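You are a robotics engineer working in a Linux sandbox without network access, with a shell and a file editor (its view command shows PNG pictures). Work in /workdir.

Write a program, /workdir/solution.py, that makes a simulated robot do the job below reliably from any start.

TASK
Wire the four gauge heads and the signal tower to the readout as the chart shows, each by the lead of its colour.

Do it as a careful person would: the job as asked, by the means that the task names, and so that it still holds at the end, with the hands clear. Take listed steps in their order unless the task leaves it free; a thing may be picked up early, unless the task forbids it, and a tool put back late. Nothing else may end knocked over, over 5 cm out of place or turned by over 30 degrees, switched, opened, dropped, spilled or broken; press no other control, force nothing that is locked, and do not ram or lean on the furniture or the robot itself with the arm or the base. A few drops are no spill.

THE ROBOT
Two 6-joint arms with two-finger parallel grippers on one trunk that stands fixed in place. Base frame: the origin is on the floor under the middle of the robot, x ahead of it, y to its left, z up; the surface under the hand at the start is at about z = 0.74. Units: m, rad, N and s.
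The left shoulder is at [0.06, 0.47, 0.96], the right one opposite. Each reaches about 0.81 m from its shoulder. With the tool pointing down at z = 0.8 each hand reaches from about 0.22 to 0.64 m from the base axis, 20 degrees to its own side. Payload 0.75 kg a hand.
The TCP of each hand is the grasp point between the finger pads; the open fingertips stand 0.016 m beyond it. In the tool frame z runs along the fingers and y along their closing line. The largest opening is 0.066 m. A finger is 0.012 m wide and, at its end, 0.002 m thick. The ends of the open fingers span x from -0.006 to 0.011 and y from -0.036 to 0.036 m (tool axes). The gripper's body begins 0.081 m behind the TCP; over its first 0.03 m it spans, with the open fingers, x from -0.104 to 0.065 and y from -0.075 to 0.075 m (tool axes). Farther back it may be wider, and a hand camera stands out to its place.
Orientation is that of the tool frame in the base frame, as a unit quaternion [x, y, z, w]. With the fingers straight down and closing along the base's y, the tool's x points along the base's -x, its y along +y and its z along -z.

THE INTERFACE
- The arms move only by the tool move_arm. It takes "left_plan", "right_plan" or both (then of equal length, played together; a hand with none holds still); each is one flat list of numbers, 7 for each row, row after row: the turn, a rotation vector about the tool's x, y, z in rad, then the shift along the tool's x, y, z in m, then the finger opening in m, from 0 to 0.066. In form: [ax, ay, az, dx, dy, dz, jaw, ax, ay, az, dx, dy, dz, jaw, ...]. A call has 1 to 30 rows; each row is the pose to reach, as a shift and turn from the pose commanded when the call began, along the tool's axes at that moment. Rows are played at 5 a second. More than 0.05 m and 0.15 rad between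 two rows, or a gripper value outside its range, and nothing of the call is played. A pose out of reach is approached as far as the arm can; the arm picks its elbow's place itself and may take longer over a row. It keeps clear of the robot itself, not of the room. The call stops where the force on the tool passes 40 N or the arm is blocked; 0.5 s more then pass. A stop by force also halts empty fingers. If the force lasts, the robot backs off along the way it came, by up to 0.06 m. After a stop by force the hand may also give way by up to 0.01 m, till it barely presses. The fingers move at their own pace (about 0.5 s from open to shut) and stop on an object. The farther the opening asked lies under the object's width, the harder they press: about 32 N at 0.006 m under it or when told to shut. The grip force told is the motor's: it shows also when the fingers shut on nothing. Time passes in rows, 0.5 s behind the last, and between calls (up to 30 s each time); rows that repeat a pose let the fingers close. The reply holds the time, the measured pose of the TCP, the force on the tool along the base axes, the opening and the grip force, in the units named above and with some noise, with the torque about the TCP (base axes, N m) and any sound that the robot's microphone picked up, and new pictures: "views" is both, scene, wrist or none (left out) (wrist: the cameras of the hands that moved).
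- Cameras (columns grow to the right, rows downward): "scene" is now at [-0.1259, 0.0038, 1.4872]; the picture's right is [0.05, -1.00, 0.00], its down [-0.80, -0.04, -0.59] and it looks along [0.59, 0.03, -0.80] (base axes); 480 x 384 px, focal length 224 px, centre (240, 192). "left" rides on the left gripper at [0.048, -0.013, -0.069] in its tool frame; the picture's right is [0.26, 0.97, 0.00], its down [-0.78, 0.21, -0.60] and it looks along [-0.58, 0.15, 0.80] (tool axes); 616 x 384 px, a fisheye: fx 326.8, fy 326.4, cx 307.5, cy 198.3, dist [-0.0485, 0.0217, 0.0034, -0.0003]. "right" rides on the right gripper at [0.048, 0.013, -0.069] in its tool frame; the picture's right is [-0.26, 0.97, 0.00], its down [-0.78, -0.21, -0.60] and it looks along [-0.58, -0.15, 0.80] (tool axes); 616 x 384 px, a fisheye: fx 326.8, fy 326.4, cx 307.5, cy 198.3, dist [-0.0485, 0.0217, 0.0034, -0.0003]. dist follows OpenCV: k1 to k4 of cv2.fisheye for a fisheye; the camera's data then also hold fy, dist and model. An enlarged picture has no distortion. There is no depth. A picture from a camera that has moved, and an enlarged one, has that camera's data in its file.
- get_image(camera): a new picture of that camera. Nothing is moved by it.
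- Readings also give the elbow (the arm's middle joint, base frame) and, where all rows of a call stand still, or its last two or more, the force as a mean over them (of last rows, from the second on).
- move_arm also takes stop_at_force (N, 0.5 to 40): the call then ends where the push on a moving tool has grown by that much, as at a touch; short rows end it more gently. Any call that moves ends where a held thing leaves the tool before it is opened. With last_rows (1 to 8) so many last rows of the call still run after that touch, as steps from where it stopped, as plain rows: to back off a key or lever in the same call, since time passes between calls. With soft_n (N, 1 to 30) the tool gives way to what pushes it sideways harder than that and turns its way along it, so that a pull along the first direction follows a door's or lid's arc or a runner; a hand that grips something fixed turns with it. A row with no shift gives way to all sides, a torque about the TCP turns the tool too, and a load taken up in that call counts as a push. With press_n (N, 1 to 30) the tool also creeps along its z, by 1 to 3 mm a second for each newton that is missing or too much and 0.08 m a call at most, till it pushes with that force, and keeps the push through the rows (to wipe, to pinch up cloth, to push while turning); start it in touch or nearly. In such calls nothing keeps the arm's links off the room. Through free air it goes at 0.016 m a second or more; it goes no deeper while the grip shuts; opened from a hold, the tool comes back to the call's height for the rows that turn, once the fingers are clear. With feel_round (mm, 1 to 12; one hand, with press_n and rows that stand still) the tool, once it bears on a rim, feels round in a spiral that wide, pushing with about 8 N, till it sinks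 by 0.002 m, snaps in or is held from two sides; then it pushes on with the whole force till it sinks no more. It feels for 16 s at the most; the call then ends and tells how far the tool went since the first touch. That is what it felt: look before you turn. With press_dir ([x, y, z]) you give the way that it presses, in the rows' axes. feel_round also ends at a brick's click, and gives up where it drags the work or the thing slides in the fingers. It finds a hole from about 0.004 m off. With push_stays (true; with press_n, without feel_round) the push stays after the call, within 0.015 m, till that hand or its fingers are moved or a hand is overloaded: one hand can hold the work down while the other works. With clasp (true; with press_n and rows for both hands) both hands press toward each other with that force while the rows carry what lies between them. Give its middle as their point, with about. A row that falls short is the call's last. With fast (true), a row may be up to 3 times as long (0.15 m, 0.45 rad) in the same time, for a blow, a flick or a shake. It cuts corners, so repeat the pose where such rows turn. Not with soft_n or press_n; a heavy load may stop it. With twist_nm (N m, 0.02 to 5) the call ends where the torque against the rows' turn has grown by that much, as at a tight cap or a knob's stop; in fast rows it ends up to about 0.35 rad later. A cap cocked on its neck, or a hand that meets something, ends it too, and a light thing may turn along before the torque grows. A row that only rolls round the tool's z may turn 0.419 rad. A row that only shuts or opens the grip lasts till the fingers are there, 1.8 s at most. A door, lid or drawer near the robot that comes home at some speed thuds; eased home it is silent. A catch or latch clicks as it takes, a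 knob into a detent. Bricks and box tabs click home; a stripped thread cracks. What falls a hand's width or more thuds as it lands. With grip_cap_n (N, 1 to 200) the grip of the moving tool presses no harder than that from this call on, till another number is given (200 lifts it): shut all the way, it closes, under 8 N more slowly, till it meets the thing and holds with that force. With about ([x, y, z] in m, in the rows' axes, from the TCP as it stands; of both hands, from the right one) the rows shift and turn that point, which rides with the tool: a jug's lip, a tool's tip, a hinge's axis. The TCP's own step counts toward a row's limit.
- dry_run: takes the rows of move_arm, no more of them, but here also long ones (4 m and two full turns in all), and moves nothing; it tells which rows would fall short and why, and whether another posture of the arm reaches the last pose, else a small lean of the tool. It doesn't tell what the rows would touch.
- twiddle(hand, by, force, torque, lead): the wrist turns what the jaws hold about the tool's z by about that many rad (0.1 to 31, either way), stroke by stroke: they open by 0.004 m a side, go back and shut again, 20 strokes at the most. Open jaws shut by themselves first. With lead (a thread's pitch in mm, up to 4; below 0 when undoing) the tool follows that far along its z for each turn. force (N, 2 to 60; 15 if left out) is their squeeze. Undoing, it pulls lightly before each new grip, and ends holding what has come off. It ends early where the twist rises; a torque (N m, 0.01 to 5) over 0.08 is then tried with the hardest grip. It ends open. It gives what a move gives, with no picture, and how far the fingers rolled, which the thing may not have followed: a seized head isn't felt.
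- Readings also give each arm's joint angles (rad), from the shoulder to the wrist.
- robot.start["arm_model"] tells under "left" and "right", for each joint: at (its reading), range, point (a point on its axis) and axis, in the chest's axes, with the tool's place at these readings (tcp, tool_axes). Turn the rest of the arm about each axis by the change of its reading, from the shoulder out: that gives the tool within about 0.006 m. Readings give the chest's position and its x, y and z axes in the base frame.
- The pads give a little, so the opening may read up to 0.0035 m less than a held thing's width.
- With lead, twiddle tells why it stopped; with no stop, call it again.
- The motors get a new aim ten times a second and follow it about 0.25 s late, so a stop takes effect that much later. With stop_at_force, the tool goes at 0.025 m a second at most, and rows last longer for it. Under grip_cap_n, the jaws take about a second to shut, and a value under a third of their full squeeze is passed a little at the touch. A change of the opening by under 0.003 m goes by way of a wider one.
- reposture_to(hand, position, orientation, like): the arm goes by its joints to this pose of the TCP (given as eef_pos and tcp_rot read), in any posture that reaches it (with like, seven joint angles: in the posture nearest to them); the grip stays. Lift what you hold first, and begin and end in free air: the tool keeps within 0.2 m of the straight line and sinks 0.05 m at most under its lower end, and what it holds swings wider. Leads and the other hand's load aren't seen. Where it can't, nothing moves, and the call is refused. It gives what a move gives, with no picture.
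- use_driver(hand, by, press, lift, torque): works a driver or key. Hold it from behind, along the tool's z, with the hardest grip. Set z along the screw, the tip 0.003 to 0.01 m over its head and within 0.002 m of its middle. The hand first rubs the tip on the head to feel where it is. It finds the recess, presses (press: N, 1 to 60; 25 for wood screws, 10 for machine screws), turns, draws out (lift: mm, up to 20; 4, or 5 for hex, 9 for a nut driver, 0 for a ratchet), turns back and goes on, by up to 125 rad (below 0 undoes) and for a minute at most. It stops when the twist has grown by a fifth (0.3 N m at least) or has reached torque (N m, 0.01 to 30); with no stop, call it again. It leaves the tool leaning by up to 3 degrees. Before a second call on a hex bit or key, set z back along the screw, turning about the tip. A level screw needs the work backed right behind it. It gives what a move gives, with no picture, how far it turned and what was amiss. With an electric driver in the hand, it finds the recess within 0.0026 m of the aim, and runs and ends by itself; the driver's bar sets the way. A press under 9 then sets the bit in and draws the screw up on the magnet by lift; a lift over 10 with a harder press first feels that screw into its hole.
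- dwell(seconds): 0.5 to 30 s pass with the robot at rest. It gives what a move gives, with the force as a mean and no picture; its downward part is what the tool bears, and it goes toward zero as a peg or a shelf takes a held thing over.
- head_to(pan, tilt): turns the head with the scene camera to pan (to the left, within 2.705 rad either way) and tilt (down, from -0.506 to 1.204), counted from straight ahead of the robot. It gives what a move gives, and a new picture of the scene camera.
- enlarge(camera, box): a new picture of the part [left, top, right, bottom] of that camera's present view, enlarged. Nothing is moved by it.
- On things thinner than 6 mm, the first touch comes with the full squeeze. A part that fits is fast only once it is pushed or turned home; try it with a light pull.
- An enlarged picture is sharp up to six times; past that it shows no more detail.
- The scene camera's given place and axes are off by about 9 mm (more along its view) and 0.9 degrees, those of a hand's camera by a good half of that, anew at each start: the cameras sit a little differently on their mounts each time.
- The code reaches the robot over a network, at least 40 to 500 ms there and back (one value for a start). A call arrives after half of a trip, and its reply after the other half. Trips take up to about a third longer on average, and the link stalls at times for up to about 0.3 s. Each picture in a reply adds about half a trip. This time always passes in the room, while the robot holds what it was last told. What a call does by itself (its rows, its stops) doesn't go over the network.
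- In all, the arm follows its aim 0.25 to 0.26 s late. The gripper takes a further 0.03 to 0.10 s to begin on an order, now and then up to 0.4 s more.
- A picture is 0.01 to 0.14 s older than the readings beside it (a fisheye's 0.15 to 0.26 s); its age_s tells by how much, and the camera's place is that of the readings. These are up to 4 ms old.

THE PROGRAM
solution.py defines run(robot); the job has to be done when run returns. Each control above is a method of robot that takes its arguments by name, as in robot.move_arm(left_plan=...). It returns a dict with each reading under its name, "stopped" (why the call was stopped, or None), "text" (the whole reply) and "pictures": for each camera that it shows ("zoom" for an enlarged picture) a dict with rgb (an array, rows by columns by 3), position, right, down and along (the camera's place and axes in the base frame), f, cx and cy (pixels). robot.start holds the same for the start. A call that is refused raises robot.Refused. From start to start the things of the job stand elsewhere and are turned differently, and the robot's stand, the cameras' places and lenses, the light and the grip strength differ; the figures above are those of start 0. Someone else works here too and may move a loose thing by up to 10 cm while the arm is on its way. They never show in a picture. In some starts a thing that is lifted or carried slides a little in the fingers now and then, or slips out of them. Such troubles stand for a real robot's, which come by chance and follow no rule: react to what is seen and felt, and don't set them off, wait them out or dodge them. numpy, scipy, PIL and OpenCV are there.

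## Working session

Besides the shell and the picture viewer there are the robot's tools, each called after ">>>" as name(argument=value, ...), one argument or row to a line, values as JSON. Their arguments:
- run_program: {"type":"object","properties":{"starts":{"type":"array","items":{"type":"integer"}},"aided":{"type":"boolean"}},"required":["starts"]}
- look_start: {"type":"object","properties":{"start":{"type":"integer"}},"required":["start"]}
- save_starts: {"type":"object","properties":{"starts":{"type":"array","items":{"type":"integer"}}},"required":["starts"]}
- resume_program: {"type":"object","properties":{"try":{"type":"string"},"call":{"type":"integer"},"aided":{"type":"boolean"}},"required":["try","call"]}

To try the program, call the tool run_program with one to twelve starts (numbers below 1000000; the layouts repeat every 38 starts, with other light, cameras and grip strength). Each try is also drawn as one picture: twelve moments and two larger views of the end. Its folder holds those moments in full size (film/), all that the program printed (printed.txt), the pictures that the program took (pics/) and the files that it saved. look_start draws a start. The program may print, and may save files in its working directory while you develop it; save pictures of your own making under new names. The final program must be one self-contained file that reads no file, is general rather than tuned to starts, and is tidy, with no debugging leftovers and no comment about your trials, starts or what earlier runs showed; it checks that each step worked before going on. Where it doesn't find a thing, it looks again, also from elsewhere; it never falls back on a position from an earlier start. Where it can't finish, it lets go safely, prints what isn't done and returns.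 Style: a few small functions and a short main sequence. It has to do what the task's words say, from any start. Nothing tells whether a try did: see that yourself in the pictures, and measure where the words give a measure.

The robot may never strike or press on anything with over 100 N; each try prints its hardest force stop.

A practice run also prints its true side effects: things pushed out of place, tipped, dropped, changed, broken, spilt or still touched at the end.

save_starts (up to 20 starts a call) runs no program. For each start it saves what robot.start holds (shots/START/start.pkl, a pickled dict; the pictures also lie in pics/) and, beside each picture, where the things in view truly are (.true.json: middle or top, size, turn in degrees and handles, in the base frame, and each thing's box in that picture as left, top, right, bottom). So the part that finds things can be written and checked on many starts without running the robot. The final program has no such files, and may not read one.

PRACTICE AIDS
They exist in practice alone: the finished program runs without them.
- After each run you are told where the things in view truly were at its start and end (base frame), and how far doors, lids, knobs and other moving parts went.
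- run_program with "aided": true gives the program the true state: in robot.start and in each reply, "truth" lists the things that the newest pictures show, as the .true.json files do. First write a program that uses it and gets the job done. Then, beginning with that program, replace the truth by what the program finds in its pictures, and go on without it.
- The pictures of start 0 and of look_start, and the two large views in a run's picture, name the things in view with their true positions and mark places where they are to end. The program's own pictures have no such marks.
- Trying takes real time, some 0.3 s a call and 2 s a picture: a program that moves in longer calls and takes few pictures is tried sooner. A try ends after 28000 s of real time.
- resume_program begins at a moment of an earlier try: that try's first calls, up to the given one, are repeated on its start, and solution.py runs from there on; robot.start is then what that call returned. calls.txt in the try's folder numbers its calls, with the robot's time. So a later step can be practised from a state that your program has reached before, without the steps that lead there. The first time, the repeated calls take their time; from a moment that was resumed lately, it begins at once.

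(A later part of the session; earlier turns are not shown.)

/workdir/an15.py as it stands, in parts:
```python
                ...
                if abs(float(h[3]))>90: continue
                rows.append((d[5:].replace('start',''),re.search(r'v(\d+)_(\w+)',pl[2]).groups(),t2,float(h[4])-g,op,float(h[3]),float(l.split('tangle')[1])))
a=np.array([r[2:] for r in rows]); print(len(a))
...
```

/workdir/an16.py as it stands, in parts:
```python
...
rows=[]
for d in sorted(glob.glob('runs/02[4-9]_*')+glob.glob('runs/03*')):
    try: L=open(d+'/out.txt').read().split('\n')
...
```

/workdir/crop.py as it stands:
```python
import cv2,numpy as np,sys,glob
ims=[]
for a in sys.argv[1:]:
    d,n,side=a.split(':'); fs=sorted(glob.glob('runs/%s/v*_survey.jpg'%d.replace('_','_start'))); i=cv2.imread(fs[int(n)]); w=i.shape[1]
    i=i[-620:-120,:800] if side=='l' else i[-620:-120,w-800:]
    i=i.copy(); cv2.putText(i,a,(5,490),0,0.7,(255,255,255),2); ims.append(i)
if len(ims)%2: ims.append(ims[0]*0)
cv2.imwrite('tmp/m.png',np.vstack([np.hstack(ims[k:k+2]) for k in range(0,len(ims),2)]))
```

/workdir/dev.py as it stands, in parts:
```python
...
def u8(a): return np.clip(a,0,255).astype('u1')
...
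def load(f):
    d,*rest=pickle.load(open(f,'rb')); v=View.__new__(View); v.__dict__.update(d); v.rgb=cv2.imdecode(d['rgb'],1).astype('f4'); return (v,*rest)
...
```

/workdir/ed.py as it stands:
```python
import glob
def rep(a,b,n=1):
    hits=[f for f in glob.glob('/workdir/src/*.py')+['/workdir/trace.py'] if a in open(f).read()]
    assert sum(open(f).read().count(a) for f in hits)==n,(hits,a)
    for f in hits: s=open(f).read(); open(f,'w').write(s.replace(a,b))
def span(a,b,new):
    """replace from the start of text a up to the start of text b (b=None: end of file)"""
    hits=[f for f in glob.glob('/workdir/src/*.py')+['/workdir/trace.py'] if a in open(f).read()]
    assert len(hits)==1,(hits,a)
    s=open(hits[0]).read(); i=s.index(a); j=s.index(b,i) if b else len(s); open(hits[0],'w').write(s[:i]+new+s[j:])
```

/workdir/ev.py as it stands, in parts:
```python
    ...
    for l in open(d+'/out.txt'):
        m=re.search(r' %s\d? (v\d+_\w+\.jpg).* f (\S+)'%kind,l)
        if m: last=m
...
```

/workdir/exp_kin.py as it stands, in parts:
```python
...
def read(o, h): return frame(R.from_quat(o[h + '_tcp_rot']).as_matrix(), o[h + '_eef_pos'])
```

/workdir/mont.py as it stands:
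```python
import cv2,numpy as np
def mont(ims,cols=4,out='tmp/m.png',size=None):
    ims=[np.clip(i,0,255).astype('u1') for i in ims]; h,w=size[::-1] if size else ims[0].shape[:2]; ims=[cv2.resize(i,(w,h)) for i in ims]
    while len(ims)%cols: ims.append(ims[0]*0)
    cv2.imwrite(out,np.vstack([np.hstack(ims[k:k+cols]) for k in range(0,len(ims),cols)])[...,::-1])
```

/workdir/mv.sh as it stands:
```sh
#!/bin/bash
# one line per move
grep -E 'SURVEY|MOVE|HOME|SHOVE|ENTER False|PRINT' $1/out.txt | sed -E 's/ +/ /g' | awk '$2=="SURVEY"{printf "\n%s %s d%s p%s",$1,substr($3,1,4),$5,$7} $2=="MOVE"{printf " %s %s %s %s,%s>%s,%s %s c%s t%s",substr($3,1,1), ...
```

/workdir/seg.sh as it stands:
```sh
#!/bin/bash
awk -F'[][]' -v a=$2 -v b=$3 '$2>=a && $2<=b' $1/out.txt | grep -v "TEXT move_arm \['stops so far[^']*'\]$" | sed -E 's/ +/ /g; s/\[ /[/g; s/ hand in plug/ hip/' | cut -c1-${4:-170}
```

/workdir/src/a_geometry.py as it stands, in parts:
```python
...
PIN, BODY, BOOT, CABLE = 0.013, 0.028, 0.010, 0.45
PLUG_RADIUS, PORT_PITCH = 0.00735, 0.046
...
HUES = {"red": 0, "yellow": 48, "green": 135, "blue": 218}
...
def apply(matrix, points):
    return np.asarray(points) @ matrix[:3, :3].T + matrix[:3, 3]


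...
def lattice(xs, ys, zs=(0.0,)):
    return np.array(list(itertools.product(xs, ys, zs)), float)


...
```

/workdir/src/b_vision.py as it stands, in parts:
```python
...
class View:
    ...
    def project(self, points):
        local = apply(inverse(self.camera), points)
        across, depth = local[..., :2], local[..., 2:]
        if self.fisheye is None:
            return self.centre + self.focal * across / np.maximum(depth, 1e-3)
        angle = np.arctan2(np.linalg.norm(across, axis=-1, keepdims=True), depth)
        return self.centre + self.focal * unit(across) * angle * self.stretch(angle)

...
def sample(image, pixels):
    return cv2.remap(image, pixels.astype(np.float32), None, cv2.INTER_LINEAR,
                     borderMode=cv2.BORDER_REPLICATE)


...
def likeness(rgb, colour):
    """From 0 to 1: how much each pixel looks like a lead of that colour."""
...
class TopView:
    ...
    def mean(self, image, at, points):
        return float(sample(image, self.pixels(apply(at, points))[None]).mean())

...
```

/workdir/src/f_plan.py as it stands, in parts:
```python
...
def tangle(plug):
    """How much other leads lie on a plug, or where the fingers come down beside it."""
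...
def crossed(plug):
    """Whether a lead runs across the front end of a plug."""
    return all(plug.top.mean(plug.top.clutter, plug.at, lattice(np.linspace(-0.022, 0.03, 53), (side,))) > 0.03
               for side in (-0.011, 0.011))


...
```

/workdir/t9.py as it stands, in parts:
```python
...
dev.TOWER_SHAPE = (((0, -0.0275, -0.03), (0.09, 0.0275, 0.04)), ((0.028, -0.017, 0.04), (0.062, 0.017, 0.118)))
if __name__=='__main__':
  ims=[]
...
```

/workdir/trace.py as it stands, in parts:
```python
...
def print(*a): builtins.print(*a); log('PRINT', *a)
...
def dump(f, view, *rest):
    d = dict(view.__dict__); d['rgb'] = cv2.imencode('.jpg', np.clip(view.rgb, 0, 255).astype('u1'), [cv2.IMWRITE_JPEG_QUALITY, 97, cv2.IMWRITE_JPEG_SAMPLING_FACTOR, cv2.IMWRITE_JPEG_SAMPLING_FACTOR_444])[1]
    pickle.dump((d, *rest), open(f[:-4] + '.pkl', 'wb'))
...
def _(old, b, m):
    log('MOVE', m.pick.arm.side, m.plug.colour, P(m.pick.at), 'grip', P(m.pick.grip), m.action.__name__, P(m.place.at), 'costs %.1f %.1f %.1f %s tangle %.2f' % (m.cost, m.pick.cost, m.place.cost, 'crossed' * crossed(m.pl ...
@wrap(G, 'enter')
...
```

```bash
cd /workdir && tail -3 /tmp/bash_jobs.1000/fe659bd415fe/stdout; cat > tmp/e.py <<'E'
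from ed import *
rep("%s tangle %.2f' % (m.cost, m.pick.cost, m.place.cost, 'crossed' * crossed(m.plug), tangle(m.plug)))","tangle %.2f%s' % (m.cost, m.pick.cost, m.place.cost, tangle(m.plug), 'X' * crossed(m.plug)))")
E
PYTHONPATH=. python3 tmp/e.py; sed -i "s/float(l.split('tangle')\[1\])/float(l.split('tangle')[1].strip('X'))/" an15.py; ./mv.sh runs/029_start46 | cut -c1-150; grep -E "SHOVE|SWING|HEADS|PRINT|SOCKETS" runs/029_start46/out.txt | sed -E 's/ r-?0.0 t-?0.0//g' | cut -c1-260
```

```text
1842 solution.py
Not done: the red lead is plugged in at 1 of its 2 ends.
1302 8447

[59] v003 d0 p10 shove red
[87] v004 d0 p10 shove black !a head in the way did not follow the hand.
[115] v005 d0 p10 shove black !the right arm fell short (stopped in row 4 (right hand): the
[144] v007 d0 p10 shove black
[179] v009 d0 p10 r black connect 395,-292>540,-172 r0.0 c0.8 t0.00 True/2
[209] v017 d1 p9 r black connect 464,-298>591,-438 r24.0 c1.5 t0.04 True/1
[238] v025 d2 p8 r green connect 394,-268>494,-278 r0.0 c1.5 t0.09 !the fingers do not hold the green plug.
[259] v028 d2 p8 shove blue !the left arm fell short (stopped in row 3 (left hand): the a
[281] v029 d2 p8 r green connect 375,-289>540,-126 r0.0 c4.4 t0.20 !the right hand did not arrive.
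[304] v033 d2 p8 r green tug 385,-299>318,-279 r0.0 c4.6 t0.44
[324] v034 d2 p8 r green connect 361,-288>494,-278 r0.0 c3.4 t0.05 True/1
[353] v042 d3 p7 r green tug 347,-323>310,-264 r0.0 c7.9 t0.41 !the right arm fell short (stopped in row 1 (right hand): the
[375] v043 d3 p7 r green connect 405,-338>540,-126 r0.0 c7.6 t0.37 True/2
[405] v051 d4 p6 r red connect 435,33>540,-80 r0.0 c0.8 t0.01 True/1
[434] v059 d5 p5 r red connect 478,25>480,-367 r0.0 c2.2 t0.01 True/1
[463] v067 d6 p4 l yellow connect 412,95>541,11 r-8.0 c0.7 t0.00 True/1
[492] v075 d7 p3 l yellow connect 460,128>505,116 r0.0 c0.6 t0.02 True/2
[523] v083 d8 p2 shove blue !the left arm fell short (stopped in row 3 (left hand): the a
[544] v084 d8 p2 shove blue !the left arm fell short (stopped in row 3 (left hand): the a
[566] v085 d8 p2 shove blue !the left arm fell short (stopped in row 3 (left hand): the a
[593] v086 d8 p2 shove blue
[625] v087 d8 p2 r blue connect 320,9>541,-34 r0.0 c1.1 t0.02 True/4
[657] v095 d9 p1 l blue connect 277,15>645,218 r-32.0 c6.7 t0.29 True/2
[687] v103 d10 p0
[52] SOCKETS [('blue', 'tall', '(645.7 205.0 770.0 y27.0)'), ('yellow', 'low', '(505.6 115.9 770.0 y27.0)'), ('yellow', 'tall', '(541.3 11.7 770.0 y-0.3)'), ('blue', 'tall', '(541.1 -34.3 770.0 y-0.3)'), ('red', 'tall', '(540.9 -80.3 770.0 y-0.3)'), ('green', 
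[59] SHOVE red (464.7 -394.9 770.0 y1.4) -> (481.6 -371.4 770.0 y1.4) 2 steps (-5.0 0.0 -10.0 y-0.0) trouble blue 0.0+6.8>6.8 yellow 0.0+0.5>0.5 green 0.0+0.0>0.0 red 0.6+0.1>0.0 black 0.0+30.0>30.0 1.7
[71]   SWING [ 5. 39.] 15 (473.0 -394.3 770.0 y16.6) off (-1.8 0.9 0.0 y0.2)
[76]   SWING [ 84. -39.] -15 (479.4 -370.0 770.0 y1.1) off (-0.1 1.0 0.0 y-0.5)
[87] HEADS red (480.1 -369.7 770.0 y0.9) 0.67;
[87] SHOVE black (589.0 -390.9 770.0 y-10.3) -> (599.8 -436.6 770.0 y4.7) 2 steps (-2.8 0.0 -10.8 y-0.0 r0.0 t12.0) trouble blue 0.0+7.8>7.8 yellow 0.0+0.5>0.5 green 0.0+0.0>0.0 red 0.5+0.0>0.0 black 0.0+30.0>0.6 3.2
[98]   SWING [  5. -24.] -15 (593.8 -393.2 770.0 y-25.9) off (-0.8 -2.1 0.0 y-0.6)
[104]   SWING [84. 24.] 30 (599.7 -409.6 770.0 y5.8) off (4.0 28.5 0.0 y1.8)
[104] PRINT Looking again: a head in the way did not follow the hand.
[118] HEADS red (480.1 -369.7 770.0 y1.0) 0.68; black (612.7 -394.8 770.0 y-2.8) 0.57;
[118] SHOVE black (612.7 -394.8 770.0 y-2.8) -> (602.2 -435.7 770.0 y4.7) 2 steps (-2.8 0.0 -10.8 y-0.0 r0.0 t12.0) trouble blue 0.0+6.9>6.9 yellow 0.0+0.5>0.5 green 0.0+0.0>0.0 red 0.5+0.0>0.0 black 0.4+30.0>0.7 2.8
[129]   SWING [  5. -24.] -22 (621.0 -396.7 770.0 y-25.6) off (-0.4 -1.9 0.0 y-0.3)
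[132]   SWING [ 84. -24.] 30 (621.0 -396.7 770.0 y-25.6) off (23.3 38.8 0.0 y-30.0)
[132] PRINT Looking again: the right arm fell short (stopped in row 4 (right hand): the held thing left the tool; the commanded pose is now the measured one).
[147] HEADS red (480.1 -369.7 770.0 y0.9) 0.67; black (605.0 -427.1 770.0 y-6.6) 0.86;
[147] SHOVE black (605.0 -427.1 770.0 y-6.6) -> (593.1 -437.2 770.0 y8.4) 3 steps (-2.8 0.0 -10.8 y-0.0 r0.0 t12.0) trouble blue 0.0+7.1>7.1 yellow 0.0+0.4>0.4 green 0.0+0.0>0.0 red 0.5+0.0>0.0 black 1.6+30.0>0.5 1.4
[158]   SWING [  5. -24.] -30 (616.2 -430.2 770.0 y-36.4) off (-0.5 -1.5 0.0 y0.2)
[163]   SWING [ 84. -24.] 7 (608.6 -438.7 770.0 y-29.2) off (1.3 -0.3 0.0 y-0.3)
[168]   SWING [  5. -24.] 38 (591.4 -438.0 770.0 y8.5) off (-1.2 1.3 0.0 y0.1)
[179] HEADS red (480.1 -369.7 770.0 y0.8) 0.67; black (591.4 -438.0 770.0 y8.5) 0.78;
[209] HEADS red (480.1 -369.7 770.0 y0.9) 0.67; black (591.4 -438.0 770.0 y8.5) 0.78;
[238] HEADS red (480.1 -369.7 770.0 y0.8) 0.67; black (590.3 -440.2 772.7 y7.7) 0.82;
[247] PRINT Looking again: the fingers do not hold the green plug.
[259] HEADS red (480.1 -369.7 770.0 y1.0) 0.68; black (590.3 -440.2 772.7 y7.7) 0.82;
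[259] SHOVE blue (645.7 205.0 770.0 y27.4) -> (626.9 242.7 770.0 y12.4) 2 steps (3.5 0.0 -10.6 y-0.0 r0.0 t45.0) trouble blue 0.0+30.0>0.2 yellow 0.0+0.5>0.5 green 0.0+0.0>0.0 red 0.5+0.0>0.0 black 1.3+0.0>0.0 2.4
[269]   SWING [84. 39.] -30 (645.7 205.0 770.0 y27.4) off (30.8 -36.8 0.0 y30.0)
[269] PRINT Looking again: the left arm fell short (stopped in row 3 (left hand): the arm was blocked; the commanded pose is now the measured one).
[281] HEADS red (480.1 -369.7 770.0 y0.9) 0.67; black (590.3 -440.2 772.7 y7.7) 0.82;
[292] PRINT Looking again: the right hand did not arrive.
[304] HEADS red (480.4 -367.8 770.0 y-0.2) 0.70; black (590.3 -440.2 772.7 y7.7) 0.82;
[324] HEADS red (480.4 -367.8 770.0 y-0.0) 0.70; black (590.3 -440.2 772.7 y7.7) 0.82;
[353] HEADS red (480.4 -367.8 770.0 y-0.2) 0.70; black (590.3 -440.2 772.7 y7.7) 0.82;
[362] PRINT Looking again: the right arm fell short (stopped in row 1 (right hand): the force on the tool passed its limit at 40 N (the readings are from after the stop); the commanded pose is now the measured one).
[375] HEADS red (480.4 -367.8 770.0 y-0.2) 0.70; black (590.3 -440.2 772.7 y7.7) 0.82;
[405] HEADS red (480.4 -367.8 770.0 y-0.3) 0.70; black (590.3 -440.2 772.7 y7.7) 0.82;
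[434] HEADS red (480.4 -367.8 770.0 y-0.1) 0.70; black (590.3 -440.2 772.7 y7.7) 0.82;
[463] HEADS red (481.1 -368.4 770.5 y-0.2) 0.70; black (590.3 -440.2 772.7 y7.7) 0.82;
[492] HEADS red (481.1 -368.4 770.5 y-0.2) 0.70; black (590.3 -440.2 772.7 y7.7) 0.82;
[523] HEADS red (481.1 -368.4 770.5 y-0.2) 0.70; black (590.3 -440.2 772.7 y7.7) 0.82;
[523] SHOVE blue (643.6 205.5 770.0 y23.8) -> (663.2 210.5 770.0 y8.8) 2 steps (3.5 0.0 -10.6 y-0.0 r0.0 t45.0) trouble blue 0.1+30.0>0.9 yellow 0.0+0.0>0.0 green 0.0+0.0>0.0 red 0.5+0.0>0.0 black 1.3+0.0>0.0 2.6
[532]   SWING [  5. -39.] -22 (643.6 205.5 770.0 y23.8) off (-14.5 -4.9 0.0 y22.5)
[532] PRINT Looking again: the left arm fell short (stopped in row 3 (left hand): the arm was blocked; the commanded pose is now the measured one).
[544] HEADS red (481.1 -368.4 770.5 y-0.2) 0.70; black (590.3 -440.2 772.7 y7.7) 0.82;
[544] SHOVE blue (642.8 204.7 770.0 y25.2) -> (625.5 243.1 770.0 y10.2) 2 steps (3.5 0.0 -10.6 y-0.0 r0.0 t45.0) trouble blue 0.1+30.0>0.1 yellow 0.0+0.0>0.0 green 0.0+0.0>0.0 red 0.5+0.0>0.0 black 1.3+0.0>0.0 2.3
[554]   SWING [84. 39.] -30 (642.8 204.7 770.0 y25.2) off (30.8 -36.8 0.0 y30.0)
[554] PRINT Looking again: the left arm fell short (stopped in row 3 (left hand): the arm was blocked; the commanded pose is now the measured one).
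[566] HEADS red (481.1 -368.4 770.5 y-0.2) 0.70; black (590.3 -440.2 772.7 y7.7) 0.82;
[566] SHOVE blue (641.3 206.0 770.0 y23.7) -> (620.6 233.4 770.0 y8.7) 2 steps (3.5 0.0 -10.6 y-0.0 r0.0 t45.0) trouble blue 0.1+30.0>0.3 yellow 0.0+0.0>0.0 green 0.0+0.0>0.0 red 0.5+0.0>0.0 black 1.3+0.0>0.0 2.6
[577]   SWING [ 5. 39.] 7 (645.7 207.3 770.0 y31.3) off (-0.7 -0.3 0.0 y0.1)
[581]   SWING [84. 39.] -22 (645.7 207.3 770.0 y31.3) off (21.3 -29.2 0.0 y22.5)
[581] PRINT Looking again: the left arm fell short (stopped in row 3 (left hand): the arm was blocked; the commanded pose is now the measured one).
[593] HEADS red (481.1 -368.4 770.5 y-0.2) 0.70; black (590.3 -440.2 772.7 y7.7) 0.82;
[593] SHOVE blue (644.6 208.2 770.0 y29.2) -> (650.7 216.1 770.0 y21.7) 3 steps (3.5 0.0 -10.6 y-0.0 r0.0 t45.0) trouble blue 0.1+30.0>2.4 yellow 0.0+0.0>0.0 green 0.0+0.0>0.0 red 0.5+0.0>0.0 black 1.3+0.0>0.0 2.0
[604]   SWING [ 5. 39.] -30 (622.8 206.9 770.0 y-0.4) off (-1.5 1.2 0.0 y0.3)
[609]   SWING [ 84. -39.] -7 (628.8 218.3 770.0 y-8.3) off (-0.0 0.8 0.0 y-0.4)
[614]   SWING [ 5. 39.] 30 (645.4 217.6 770.0 y22.4) off (-3.7 1.0 0.0 y0.7)
[625] HEADS blue (644.9 218.2 770.0 y20.0) 0.29; red (481.1 -368.4 770.5 y-0.2) 0.70; black (590.3 -440.2 772.7 y7.7) 0.82;
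[657] HEADS blue (645.0 218.1 770.0 y19.9) 0.30; red (481.1 -368.4 770.5 y-0.2) 0.70; black (590.3 -440.2 772.7 y7.7) 0.82;
[687] HEADS blue (647.1 217.9 770.1 y20.9) 0.26; red (481.1 -368.4 770.5 y-0.2) 0.70; black (590.3 -440.2 772.7 y7.7) 0.82;
```

```bash
cd /workdir && ./seg.sh runs/029_start46 265 269 130; ./seg.sh runs/029_start46 529 532 130; ./seg.sh runs/029_start46 99 104 130;  ./seg.sh runs/029_start46 354 362 130; ./seg.sh runs/029_start46 288 293 130; python3 crop.py 029_46:6:r 029_46:8:r 029_46:9:r 029_46:11:r
```

```text
[266] go l 3 (698.8 241.5 843.4 y27.3 r-5.7 t39.3) err [-5. -13.3 -6.2] F [6.0, -14.7, 2.0] 0.02 push 7
[267] go l 2 (698.8 241.5 843.4 y27.3 r-5.7 t39.3) err [-5.7 -12.2 -5.8] F [2.3, -16.1, 2.1] 0.02 push 9
[268] go l 2 (698.8 241.5 843.4 y27.3 r-5.7 t39.3) err [-5.8 -10.5 -5. ] F [-1.6, -13.0, 2.0] 0.02 push 10
[269] TEXT move_arm ['stopped in row 3 (left hand): the arm was blocked; the commanded pose is now the measured one']
[269] SWING [84. 39.] -30 (645.7 205.0 770.0 y27.4 r0.0 t-0.0) off (30.8 -36.8 0.0 y30.0 r0.0 t-0.0)
[269] PRINT Looking again: the left arm fell short (stopped in row 3 (left hand): the arm was blocked; the commanded pose is now t
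[530] go l 3 (686.6 213.1 842.7 y23.9 r5.7 t50.5) err [5.3 10.3 -6. ] F [-2.3, 14.0, -2.2] 0.02 push 7
[531] go l 2 (686.6 213.1 842.7 y23.9 r5.7 t50.5) err [6.1 11.3 -6.7] F [1.4, 12.4, -0.2] 0.02 push 9
[532] TEXT move_arm ['stopped in row 3 (left hand): the arm was blocked; the commanded pose is now the measured one']
[532] SWING [5. -39.] -22 (643.6 205.5 770.0 y23.8 r0.0 t-0.0) off (-14.5 -4.9 0.0 y22.5 r0.0 t-0.0)
[532] PRINT Looking again: the left arm fell short (stopped in row 3 (left hand): the arm was blocked; the commanded pose is now t
[99] go r 3 (649.4 -411.6 868.7 y-26.0 r-4.4 t4.7) err [-4.5 -2.6 -20.5] F [-0.2, 1.1, -14.9] 0.0389 push 5
[100] go r 2 (649.4 -411.6 868.7 y-26.0 r-4.4 t4.7) err [3.6 -0.3 -3. ] F [0.3, -0.1, -7.8] 0.0385 push 6
[101] go r 3 (651.3 -419.3 868.7 y-11.0 r-4.4 t4.7) err [6.3 11.4 -3.2] F [13.2, 3.0, 0.6] 0.0389 push 6
[102] go r 3 (655.1 -426.4 868.7 y4.0 r-4.4 t4.7) err [1.9 23.5 -4.3] F [5.0, 2.5, 0.3] 0.0385 push 6
[103] go r 3 (640.8 -436.7 863.1 y3.7 r-0.1 t11.5) err [1.8 28.8 12.1] F [2.1, 3.8, 5.8] 0.0385 push 4
[104] go r 1 (640.8 -436.7 863.1 y3.7 r-0.1 t11.5) err [0.7 28. 5.7] F [-0.7, 5.3, -1.7] 0.0385 
[104] SWING [84. 24.] 30 (599.7 -409.6 770.0 y5.8 r0.0 t-0.0) off (4.0 28.5 0.0 y1.8 r0.0 t-0.0)
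[104] PRINT Looking again: a head in the way did not follow the hand.
[354] go r 14 (327.9 -320.9 778.0 y-7.8 r0.0 t23.0) err [0.2 1.3 0.8] F [0.8, 0.5, 1.1] 0.0237 
[355] go r 1 (327.9 -320.9 763.0 y-7.8 r0.0 t23.0) err [1.6 0.4 -0.1] F [-0.7, 0.9, 2.3] 0.0237 
[356] go r 1 (327.9 -320.9 752.0 y-7.8 r0.0 t23.0) err [0.1 0.7 -0.5] F [0.2, 0.3, 1.9] 0.0237 
[357] go r 2 (327.9 -320.9 745.0 y-7.8 r0.0 t23.0) err [-1.2 0. -0.1] F [-2.3, -0.4, 1.7] 0.0237 
[358] go r 2 (327.9 -320.9 743.0 y-7.8 r0.0 t23.0) err [0.8 2.5 1.5] F [-0.4, -0.1, 0.6] 0.0237 
[359] go r 2 (327.9 -320.9 741.0 y-7.8 r0.0 t23.0) err [0.2 2.1 1. ] F [-2.0, -0.9, 1.6] 0.0237 
[360] go r 2 (327.9 -320.9 739.0 y-7.8 r0.0 t23.0) err [0.1 1.7 1.1] F [-3.9, -1.0, 4.1] 0.0237 
[361] go r 2 (327.9 -320.9 737.0 y-7.8 r0.0 t23.0) err [0.3 1.9 3. ] F [-9.7, -4.3, 16.9] 0.0244 
[362] TEXT move_arm ['stopped in row 1 (right hand): the force on the tool passed its limit at 40 N (the readings are from after t
[362] PRINT Looking again: the right arm fell short (stopped in row 1 (right hand): the force on the tool passed its limit at 40 N
[288] go r 1 (371.1 -305.7 741.3 y75.1 r0.0 t23.0) err [1. -0.7 -0.1] F [-1.6, -0.8, 2.2] 0.0296 
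[290] go r 3 (371.1 -305.7 781.3 y75.1 r0.0 t23.0) err [-2.6 -0.4 -4.3] F [-0.2, 0.1, -1.8] 0.0137 
[291] plug v032_green.jpg (374.2 -287.1 782.1 y74.7 r0.7 t-0.2) d (-0.2 -0.7 0.8 y-0.7 r0.0 t0.1) f 0.62 hip (-19.8 0.5 -5.2 y0.7 
[292] go r 19 (493.9 -125.7 764.8 y0.4 r0.0 t22.9) err [17.8 -39.6 4.4] F [-14.2, -19.3, 20.5] 0.0137 
[292] PRINT Looking again: the right hand did not arrive.
[293] go r 23 (370.8 -309.4 745.0 y76.7 r0.0 t23.0) err [1.8 0.5 -1. ] F [-0.9, -0.8, 1.4] 0.0137 
```

View /workdir/tmp/m.png

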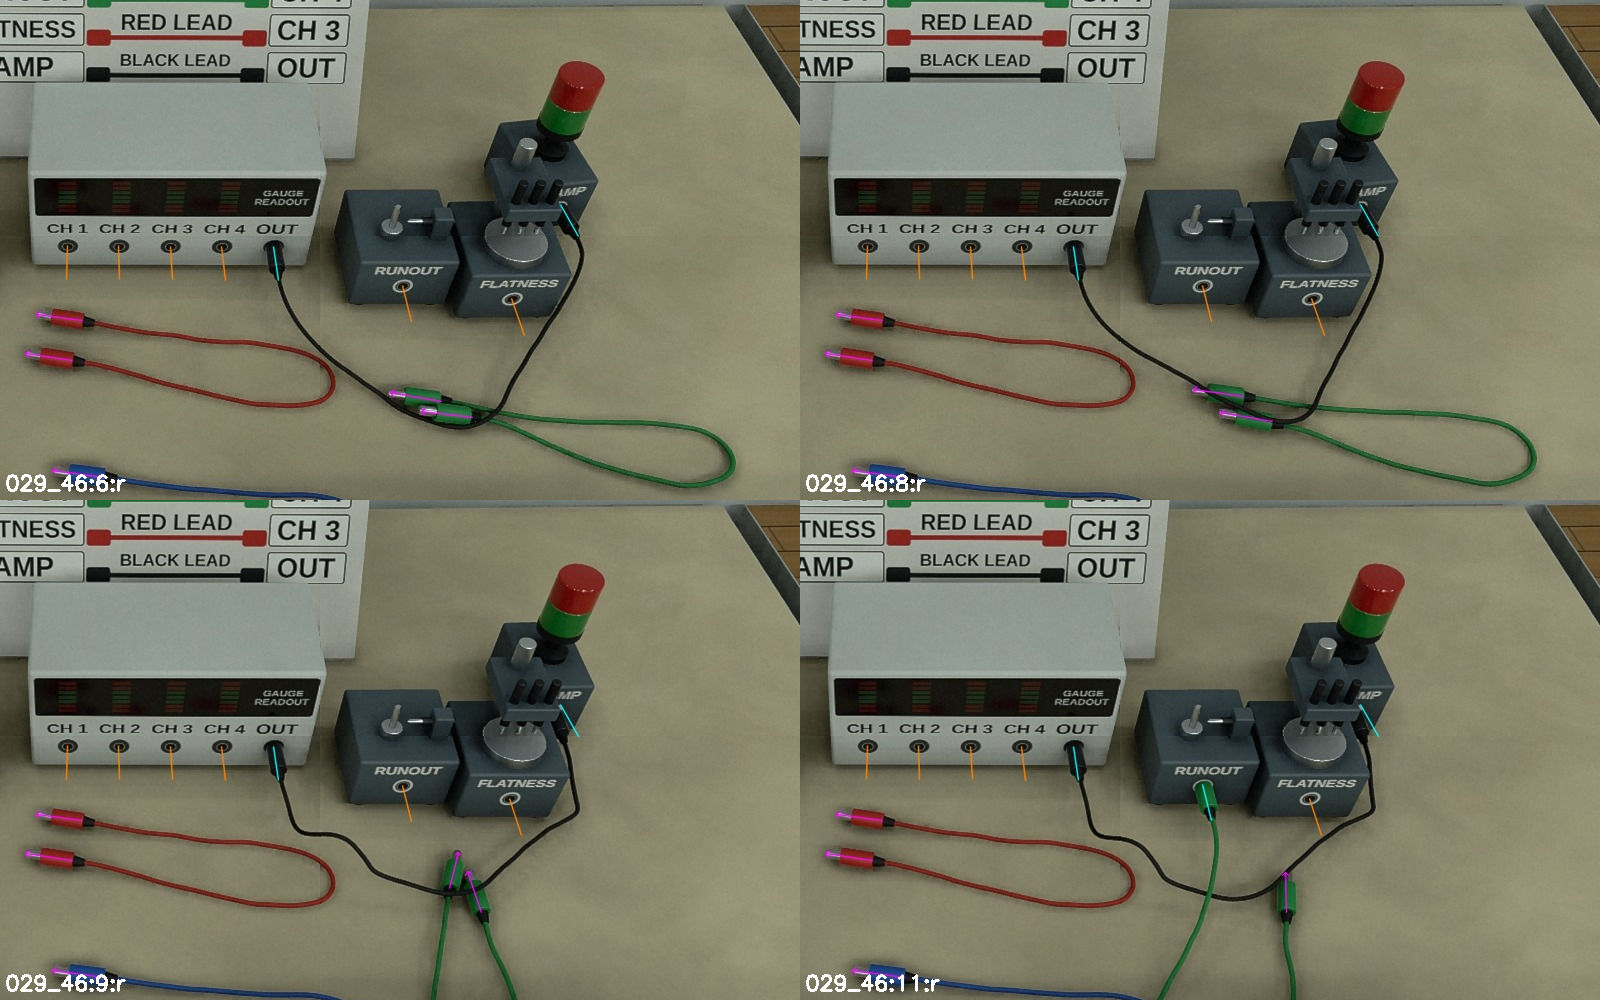

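```bash
cd /workdir && cat > held.py <<'E'
import re,glob
def picks(pat=('runs/01[5-9]_*','runs/02*','runs/03*')):
    rows=[]
    for d in sorted(sum((glob.glob(p) for p in pat),[])):
        try: L=open(d+'/out.txt').read().split('\n')
        except: continue
        for i,l in enumerate(L):
            if ' MOVE ' in l and 'tug' not in l and 'tangle' in l:
                pl=[]
                for m in L[i+1:i+22]:
                    if 'PRINT' in m or 'SURVEY' in m: break
                    if ' plug v' in m: pl.append(d+'/'+re.search(r'v\d+_\w+',m)[0])
                    if len(pl)==3: break
                if len(pl)==3: rows.append((float(l.split('tangle')[1].split()[0].strip('X')),pl))
    return rows
if __name__=='__main__':
    from dev import *
    rows=sorted(picks(),key=lambda r:-r[0]); print(len(rows)); ims=[]
    for t,pl in rows[int(sys.argv[1]):][:48]:
        v=load(pl[2]+'.pkl')[0]; im=cv2.resize(u8(255*(v.rgb/255)**0.7),(200,200),interpolation=cv2.INTER_AREA); cv2.putText(im,pl[2][6:].replace('start','').split('_')[0]+'_'+pl[2].split('start')[1].split('_')[0]+' %.2f'%t,(2,195),0,0.45,(255,255,255),1); ims.append(im)
    mont(ims,8)
E
python3 held.py 0
```

```text
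811
```

View /workdir/tmp/m.png

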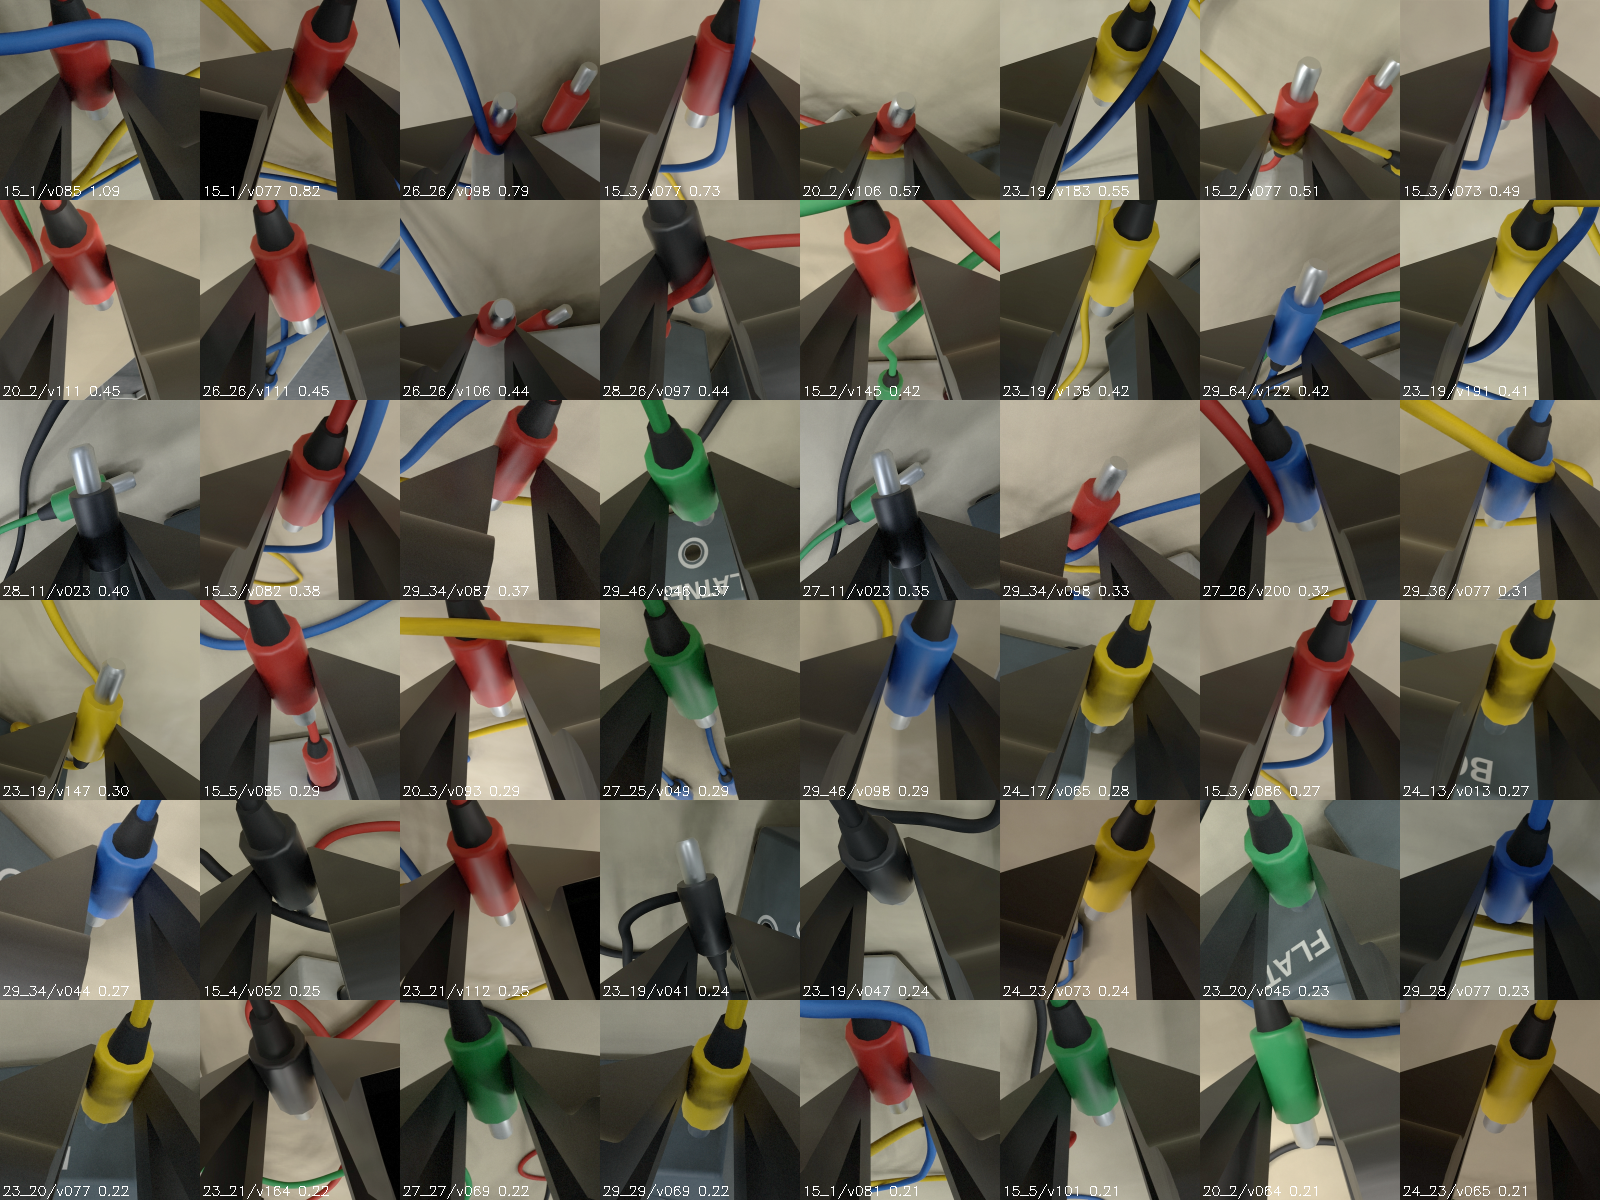

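```bash
cd /workdir && cat > t37.py <<'E'
from dev import *
from held import picks
def feats(view,colour,at):
    def along(first,last,radius):
        return view.project(apply(at, lattice(np.arange(first,last,0.0005),radius*np.linspace(-0.5,0.5,5),(0.85*radius,))))[None]
    boot,body,pin=along(-BODY-BOOT,-BODY-0.002,0.004),along(-BODY,0,PLUG_RADIUS),along(0,PIN-0.001,0.004)
    whole=np.hstack([boot,body,pin])
    a=max(sample(likeness(view.rgb,c),whole).mean() for c in HUES if c!=colour)
    value=view.rgb.max(2); dark=(value<1.6*np.median(sample(value,boot))+6).astype('f4')
    if colour=='black': return a,0
    return a,sample(dark*(likeness(view.rgb,colour)<0.2),np.hstack([body,pin])).mean()
R=[]
for t,pl in picks():
    v,colour,guess,spread,at,hand=load(pl[2]+'.pkl'); R.append((*feats(v,colour,at),pl[2],t))
pickle.dump(R,open('tmp/R.pkl','wb'))
ims=[]
for k,n in ((0,32),(1,16)):
  for r in sorted(R,key=lambda r:-r[k])[6*(k==0):][:n]:
    v=load(r[2]+'.pkl')[0]; im=cv2.resize(u8(255*(v.rgb/255)**0.7),(200,200),interpolation=cv2.INTER_AREA); cv2.putText(im,r[2][6:8]+'_'+r[2].split('start')[1].split('_')[0]+' %.3f'%r[k],(2,195),0,0.45,(255,255,255),1); ims.append(im)
mont(ims,8); print([r for r in R if '029_start46/v032' in r[2] or '029_start32/v029' in r[2]])
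E
python3 t37.py
```

```text
[(np.float32(0.0), np.float32(0.12892334), 'runs/029_start32/v029_green', 0.19), (np.float32(0.0), np.float32(0.3220923), 'runs/029_start46/v032_green', 0.2)]
```

View /workdir/tmp/m.png

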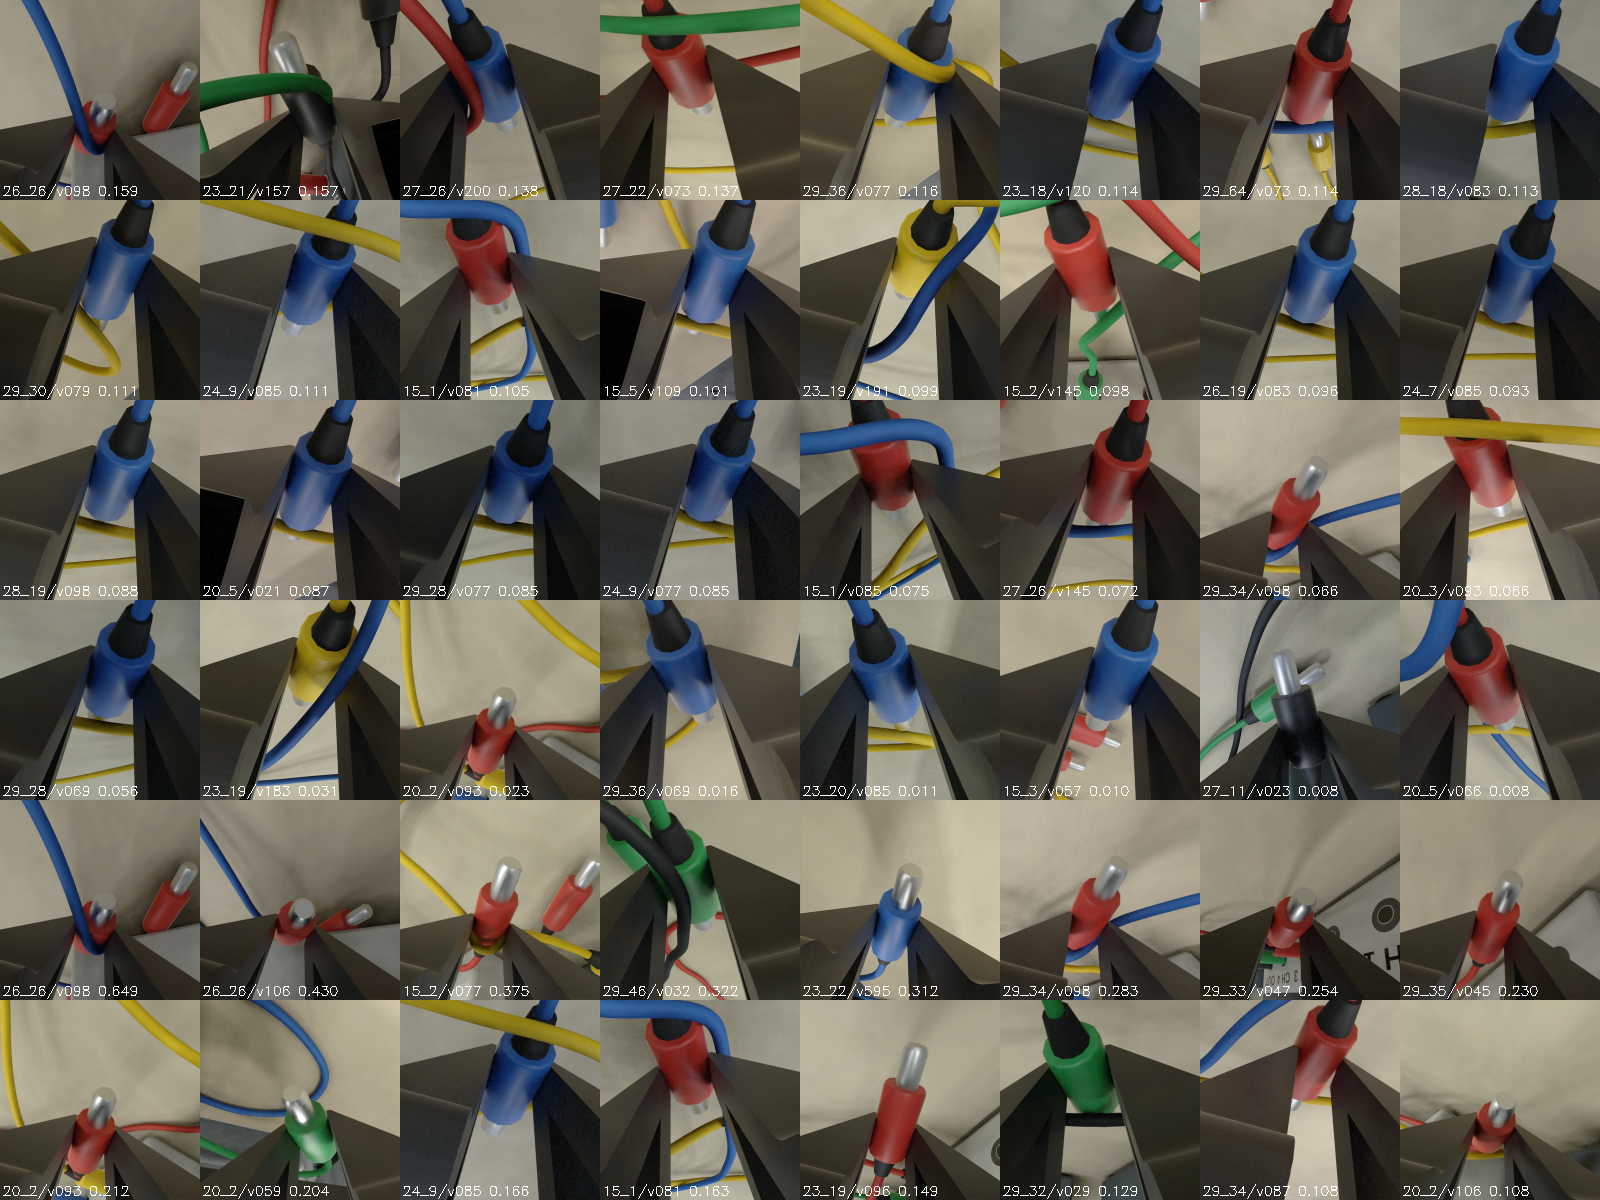

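```bash
cd /workdir && cat > an17.py <<'E'
import re,glob
for d in sorted(glob.glob('runs/02[4-9]_*')+glob.glob('runs/03*')):
    try: L=open(d+'/out.txt').read().split('\n')
    except: continue
    for i,l in enumerate(L):
        if ' MOVE ' in l and ' tug ' in l:
            o=[]
            for m in L[i+4:i+16]:
                if 'SURVEY' in m: break
                if 'PRINT' in m: o.append('STOP'); break
                g=re.search(r'go . \d+ \(\S+ \S+ (\S+) .*F \[\S+, \S+, (\S+)\] (\S+)',m)
                if g:
                    o.append('%.0f:%.0f'%(float(g[1])-740,float(g[2]))+('/%.1f'%(1e3*float(g[3])) if float(g[3])<0.019 else ''))
                    if sum('/' in x for x in o)==2: break
            print(d[5:].replace('start',''),re.search(r' r(\S+) ',l)[1],*o[-5:],end=' | ')
E
python3 an17.py
```

```text
024_13 ight 5:6 10:-4/2.4 8:1/2.4 | 024_15 ight 5:2 3:3 1:8 10:-3/2.6 8:-3/2.6 | 024_15 ight 5:2 3:1 1:5 10:-3/1.8 8:-3/1.8 | 024_9 ight 5:2 3:2 1:7 10:-4/2.2 8:-2/2.2 | 026_26 ight 3:2 1:1 -1:6 10:-4/0.5 STOP | 026_26 ight 5:8 10:-1/0.0 STOP | 026_26 ight 5:2 3:6 10:-2/0.0 STOP | 026_26 ight 5:4 3:10 10:-2/2.1 8:-2/2.1 | 026_26 0.0 3:2 1:2 -1:7 10:-2/1.8 8:-2/1.8 | 026_26 8.0 5:2 3:4 1:10 10:-3/3.1 STOP | 026_26 ight 3:2 1:3 -1:8 10:-3/2.6 8:-3/2.3 | 026_26 -16.0 5:1 3:7 10:-3/4.7 8:-3/4.7 | 027_11 0.0 5:1 3:1 1:6 10:-1/2.4 8:0/2.4 | 027_22 ight 5:1 3:4 1:25 10:-3/2.1 8:-2/2.1 | 027_22 ight 5:7 10:-2/2.4 8:-3/2.4 | 027_22 ight 5:1 3:6 10:-4/2.4 8:-2/2.1 | 027_25 ed 5:5 3:8 10:-4/2.7 8:1/2.7 | 027_26 ight 3:2 1:4 -1:9 10:-3/2.1 8:1/2.1 | 027_26 0.0 3:2 1:4 -1:7 10:-0/0.0 8:0/0.0 | 027_26 ight 5:2 3:3 1:10 10:-4/1.8 8:-2/1.8 | 027_26 ight 5:2 3:2 1:7 10:-2/2.3 8:2/2.3 | 027_26 ight 5:2 3:2 1:6 10:-3/2.1 8:1/2.1 | 027_26 ight 5:1 3:1 1:7 10:-3/0.0 8:2/0.0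 | 027_26 ight 5:1 3:6 10:-3/0.0 8:1/0.0 | 027_27 ight 5:2 3:1 1:5 10:-1/2.2 8:-2/2.2 | 028_26 ight 5:6 10:-2/2.9 8:-0/2.9 | 028_26 ight 5:6 10:-2/0.0 8:1/0.0 | 029_29 0.0 3:4 1:4 -1:8 10:-0/2.4 8:-1/2.4 | 029_32 ight 3:3 1:3 -1:12 10:-2/2.3 8:-2/2.3 | 029_34 ight 5:2 3:1 1:5 10:-3/1.9 8:-3/1.9 | 029_34 ed 3:2 1:4 -1:9 10:-2/2.6 8:4/2.6 | 029_34 0.0 -1:1 -3:4 -5:8 10:-3/0.0 8:-3/0.0 | 029_35 ight 1:2 -1:2 -3:6 10:1/3.8 8:-1/3.8 | 029_35 ight 5:3 3:6 10:-0/0.0 8:-0/0.0 | 029_35 0.0 5:2 3:1 1:6 10:-2/0.0 8:2/0.0 | 029_35 0.0 3:0 1:4 -1:7 10:-3/1.7 8:-0/1.7 | 029_35 0.0 3:1 1:4 -1:8 10:-2/2.3 8:1/2.3 | 029_36 ight 3:2 1:5 -1:9 10:-3/1.9 8:-3/1.9 | 029_37 ed 1:3 -1:5 -3:7 10:1/2.6 8:2/2.6 | 029_46 ight 5:2 3:2 1:9 10:-3/1.9 8:-4/1.9 | 029_46 ight 3:1 1:2 -1:4 -3:17 STOP | 029_64 ight 5:13 10:-0/4.2 8:-0/3.6 | 
```

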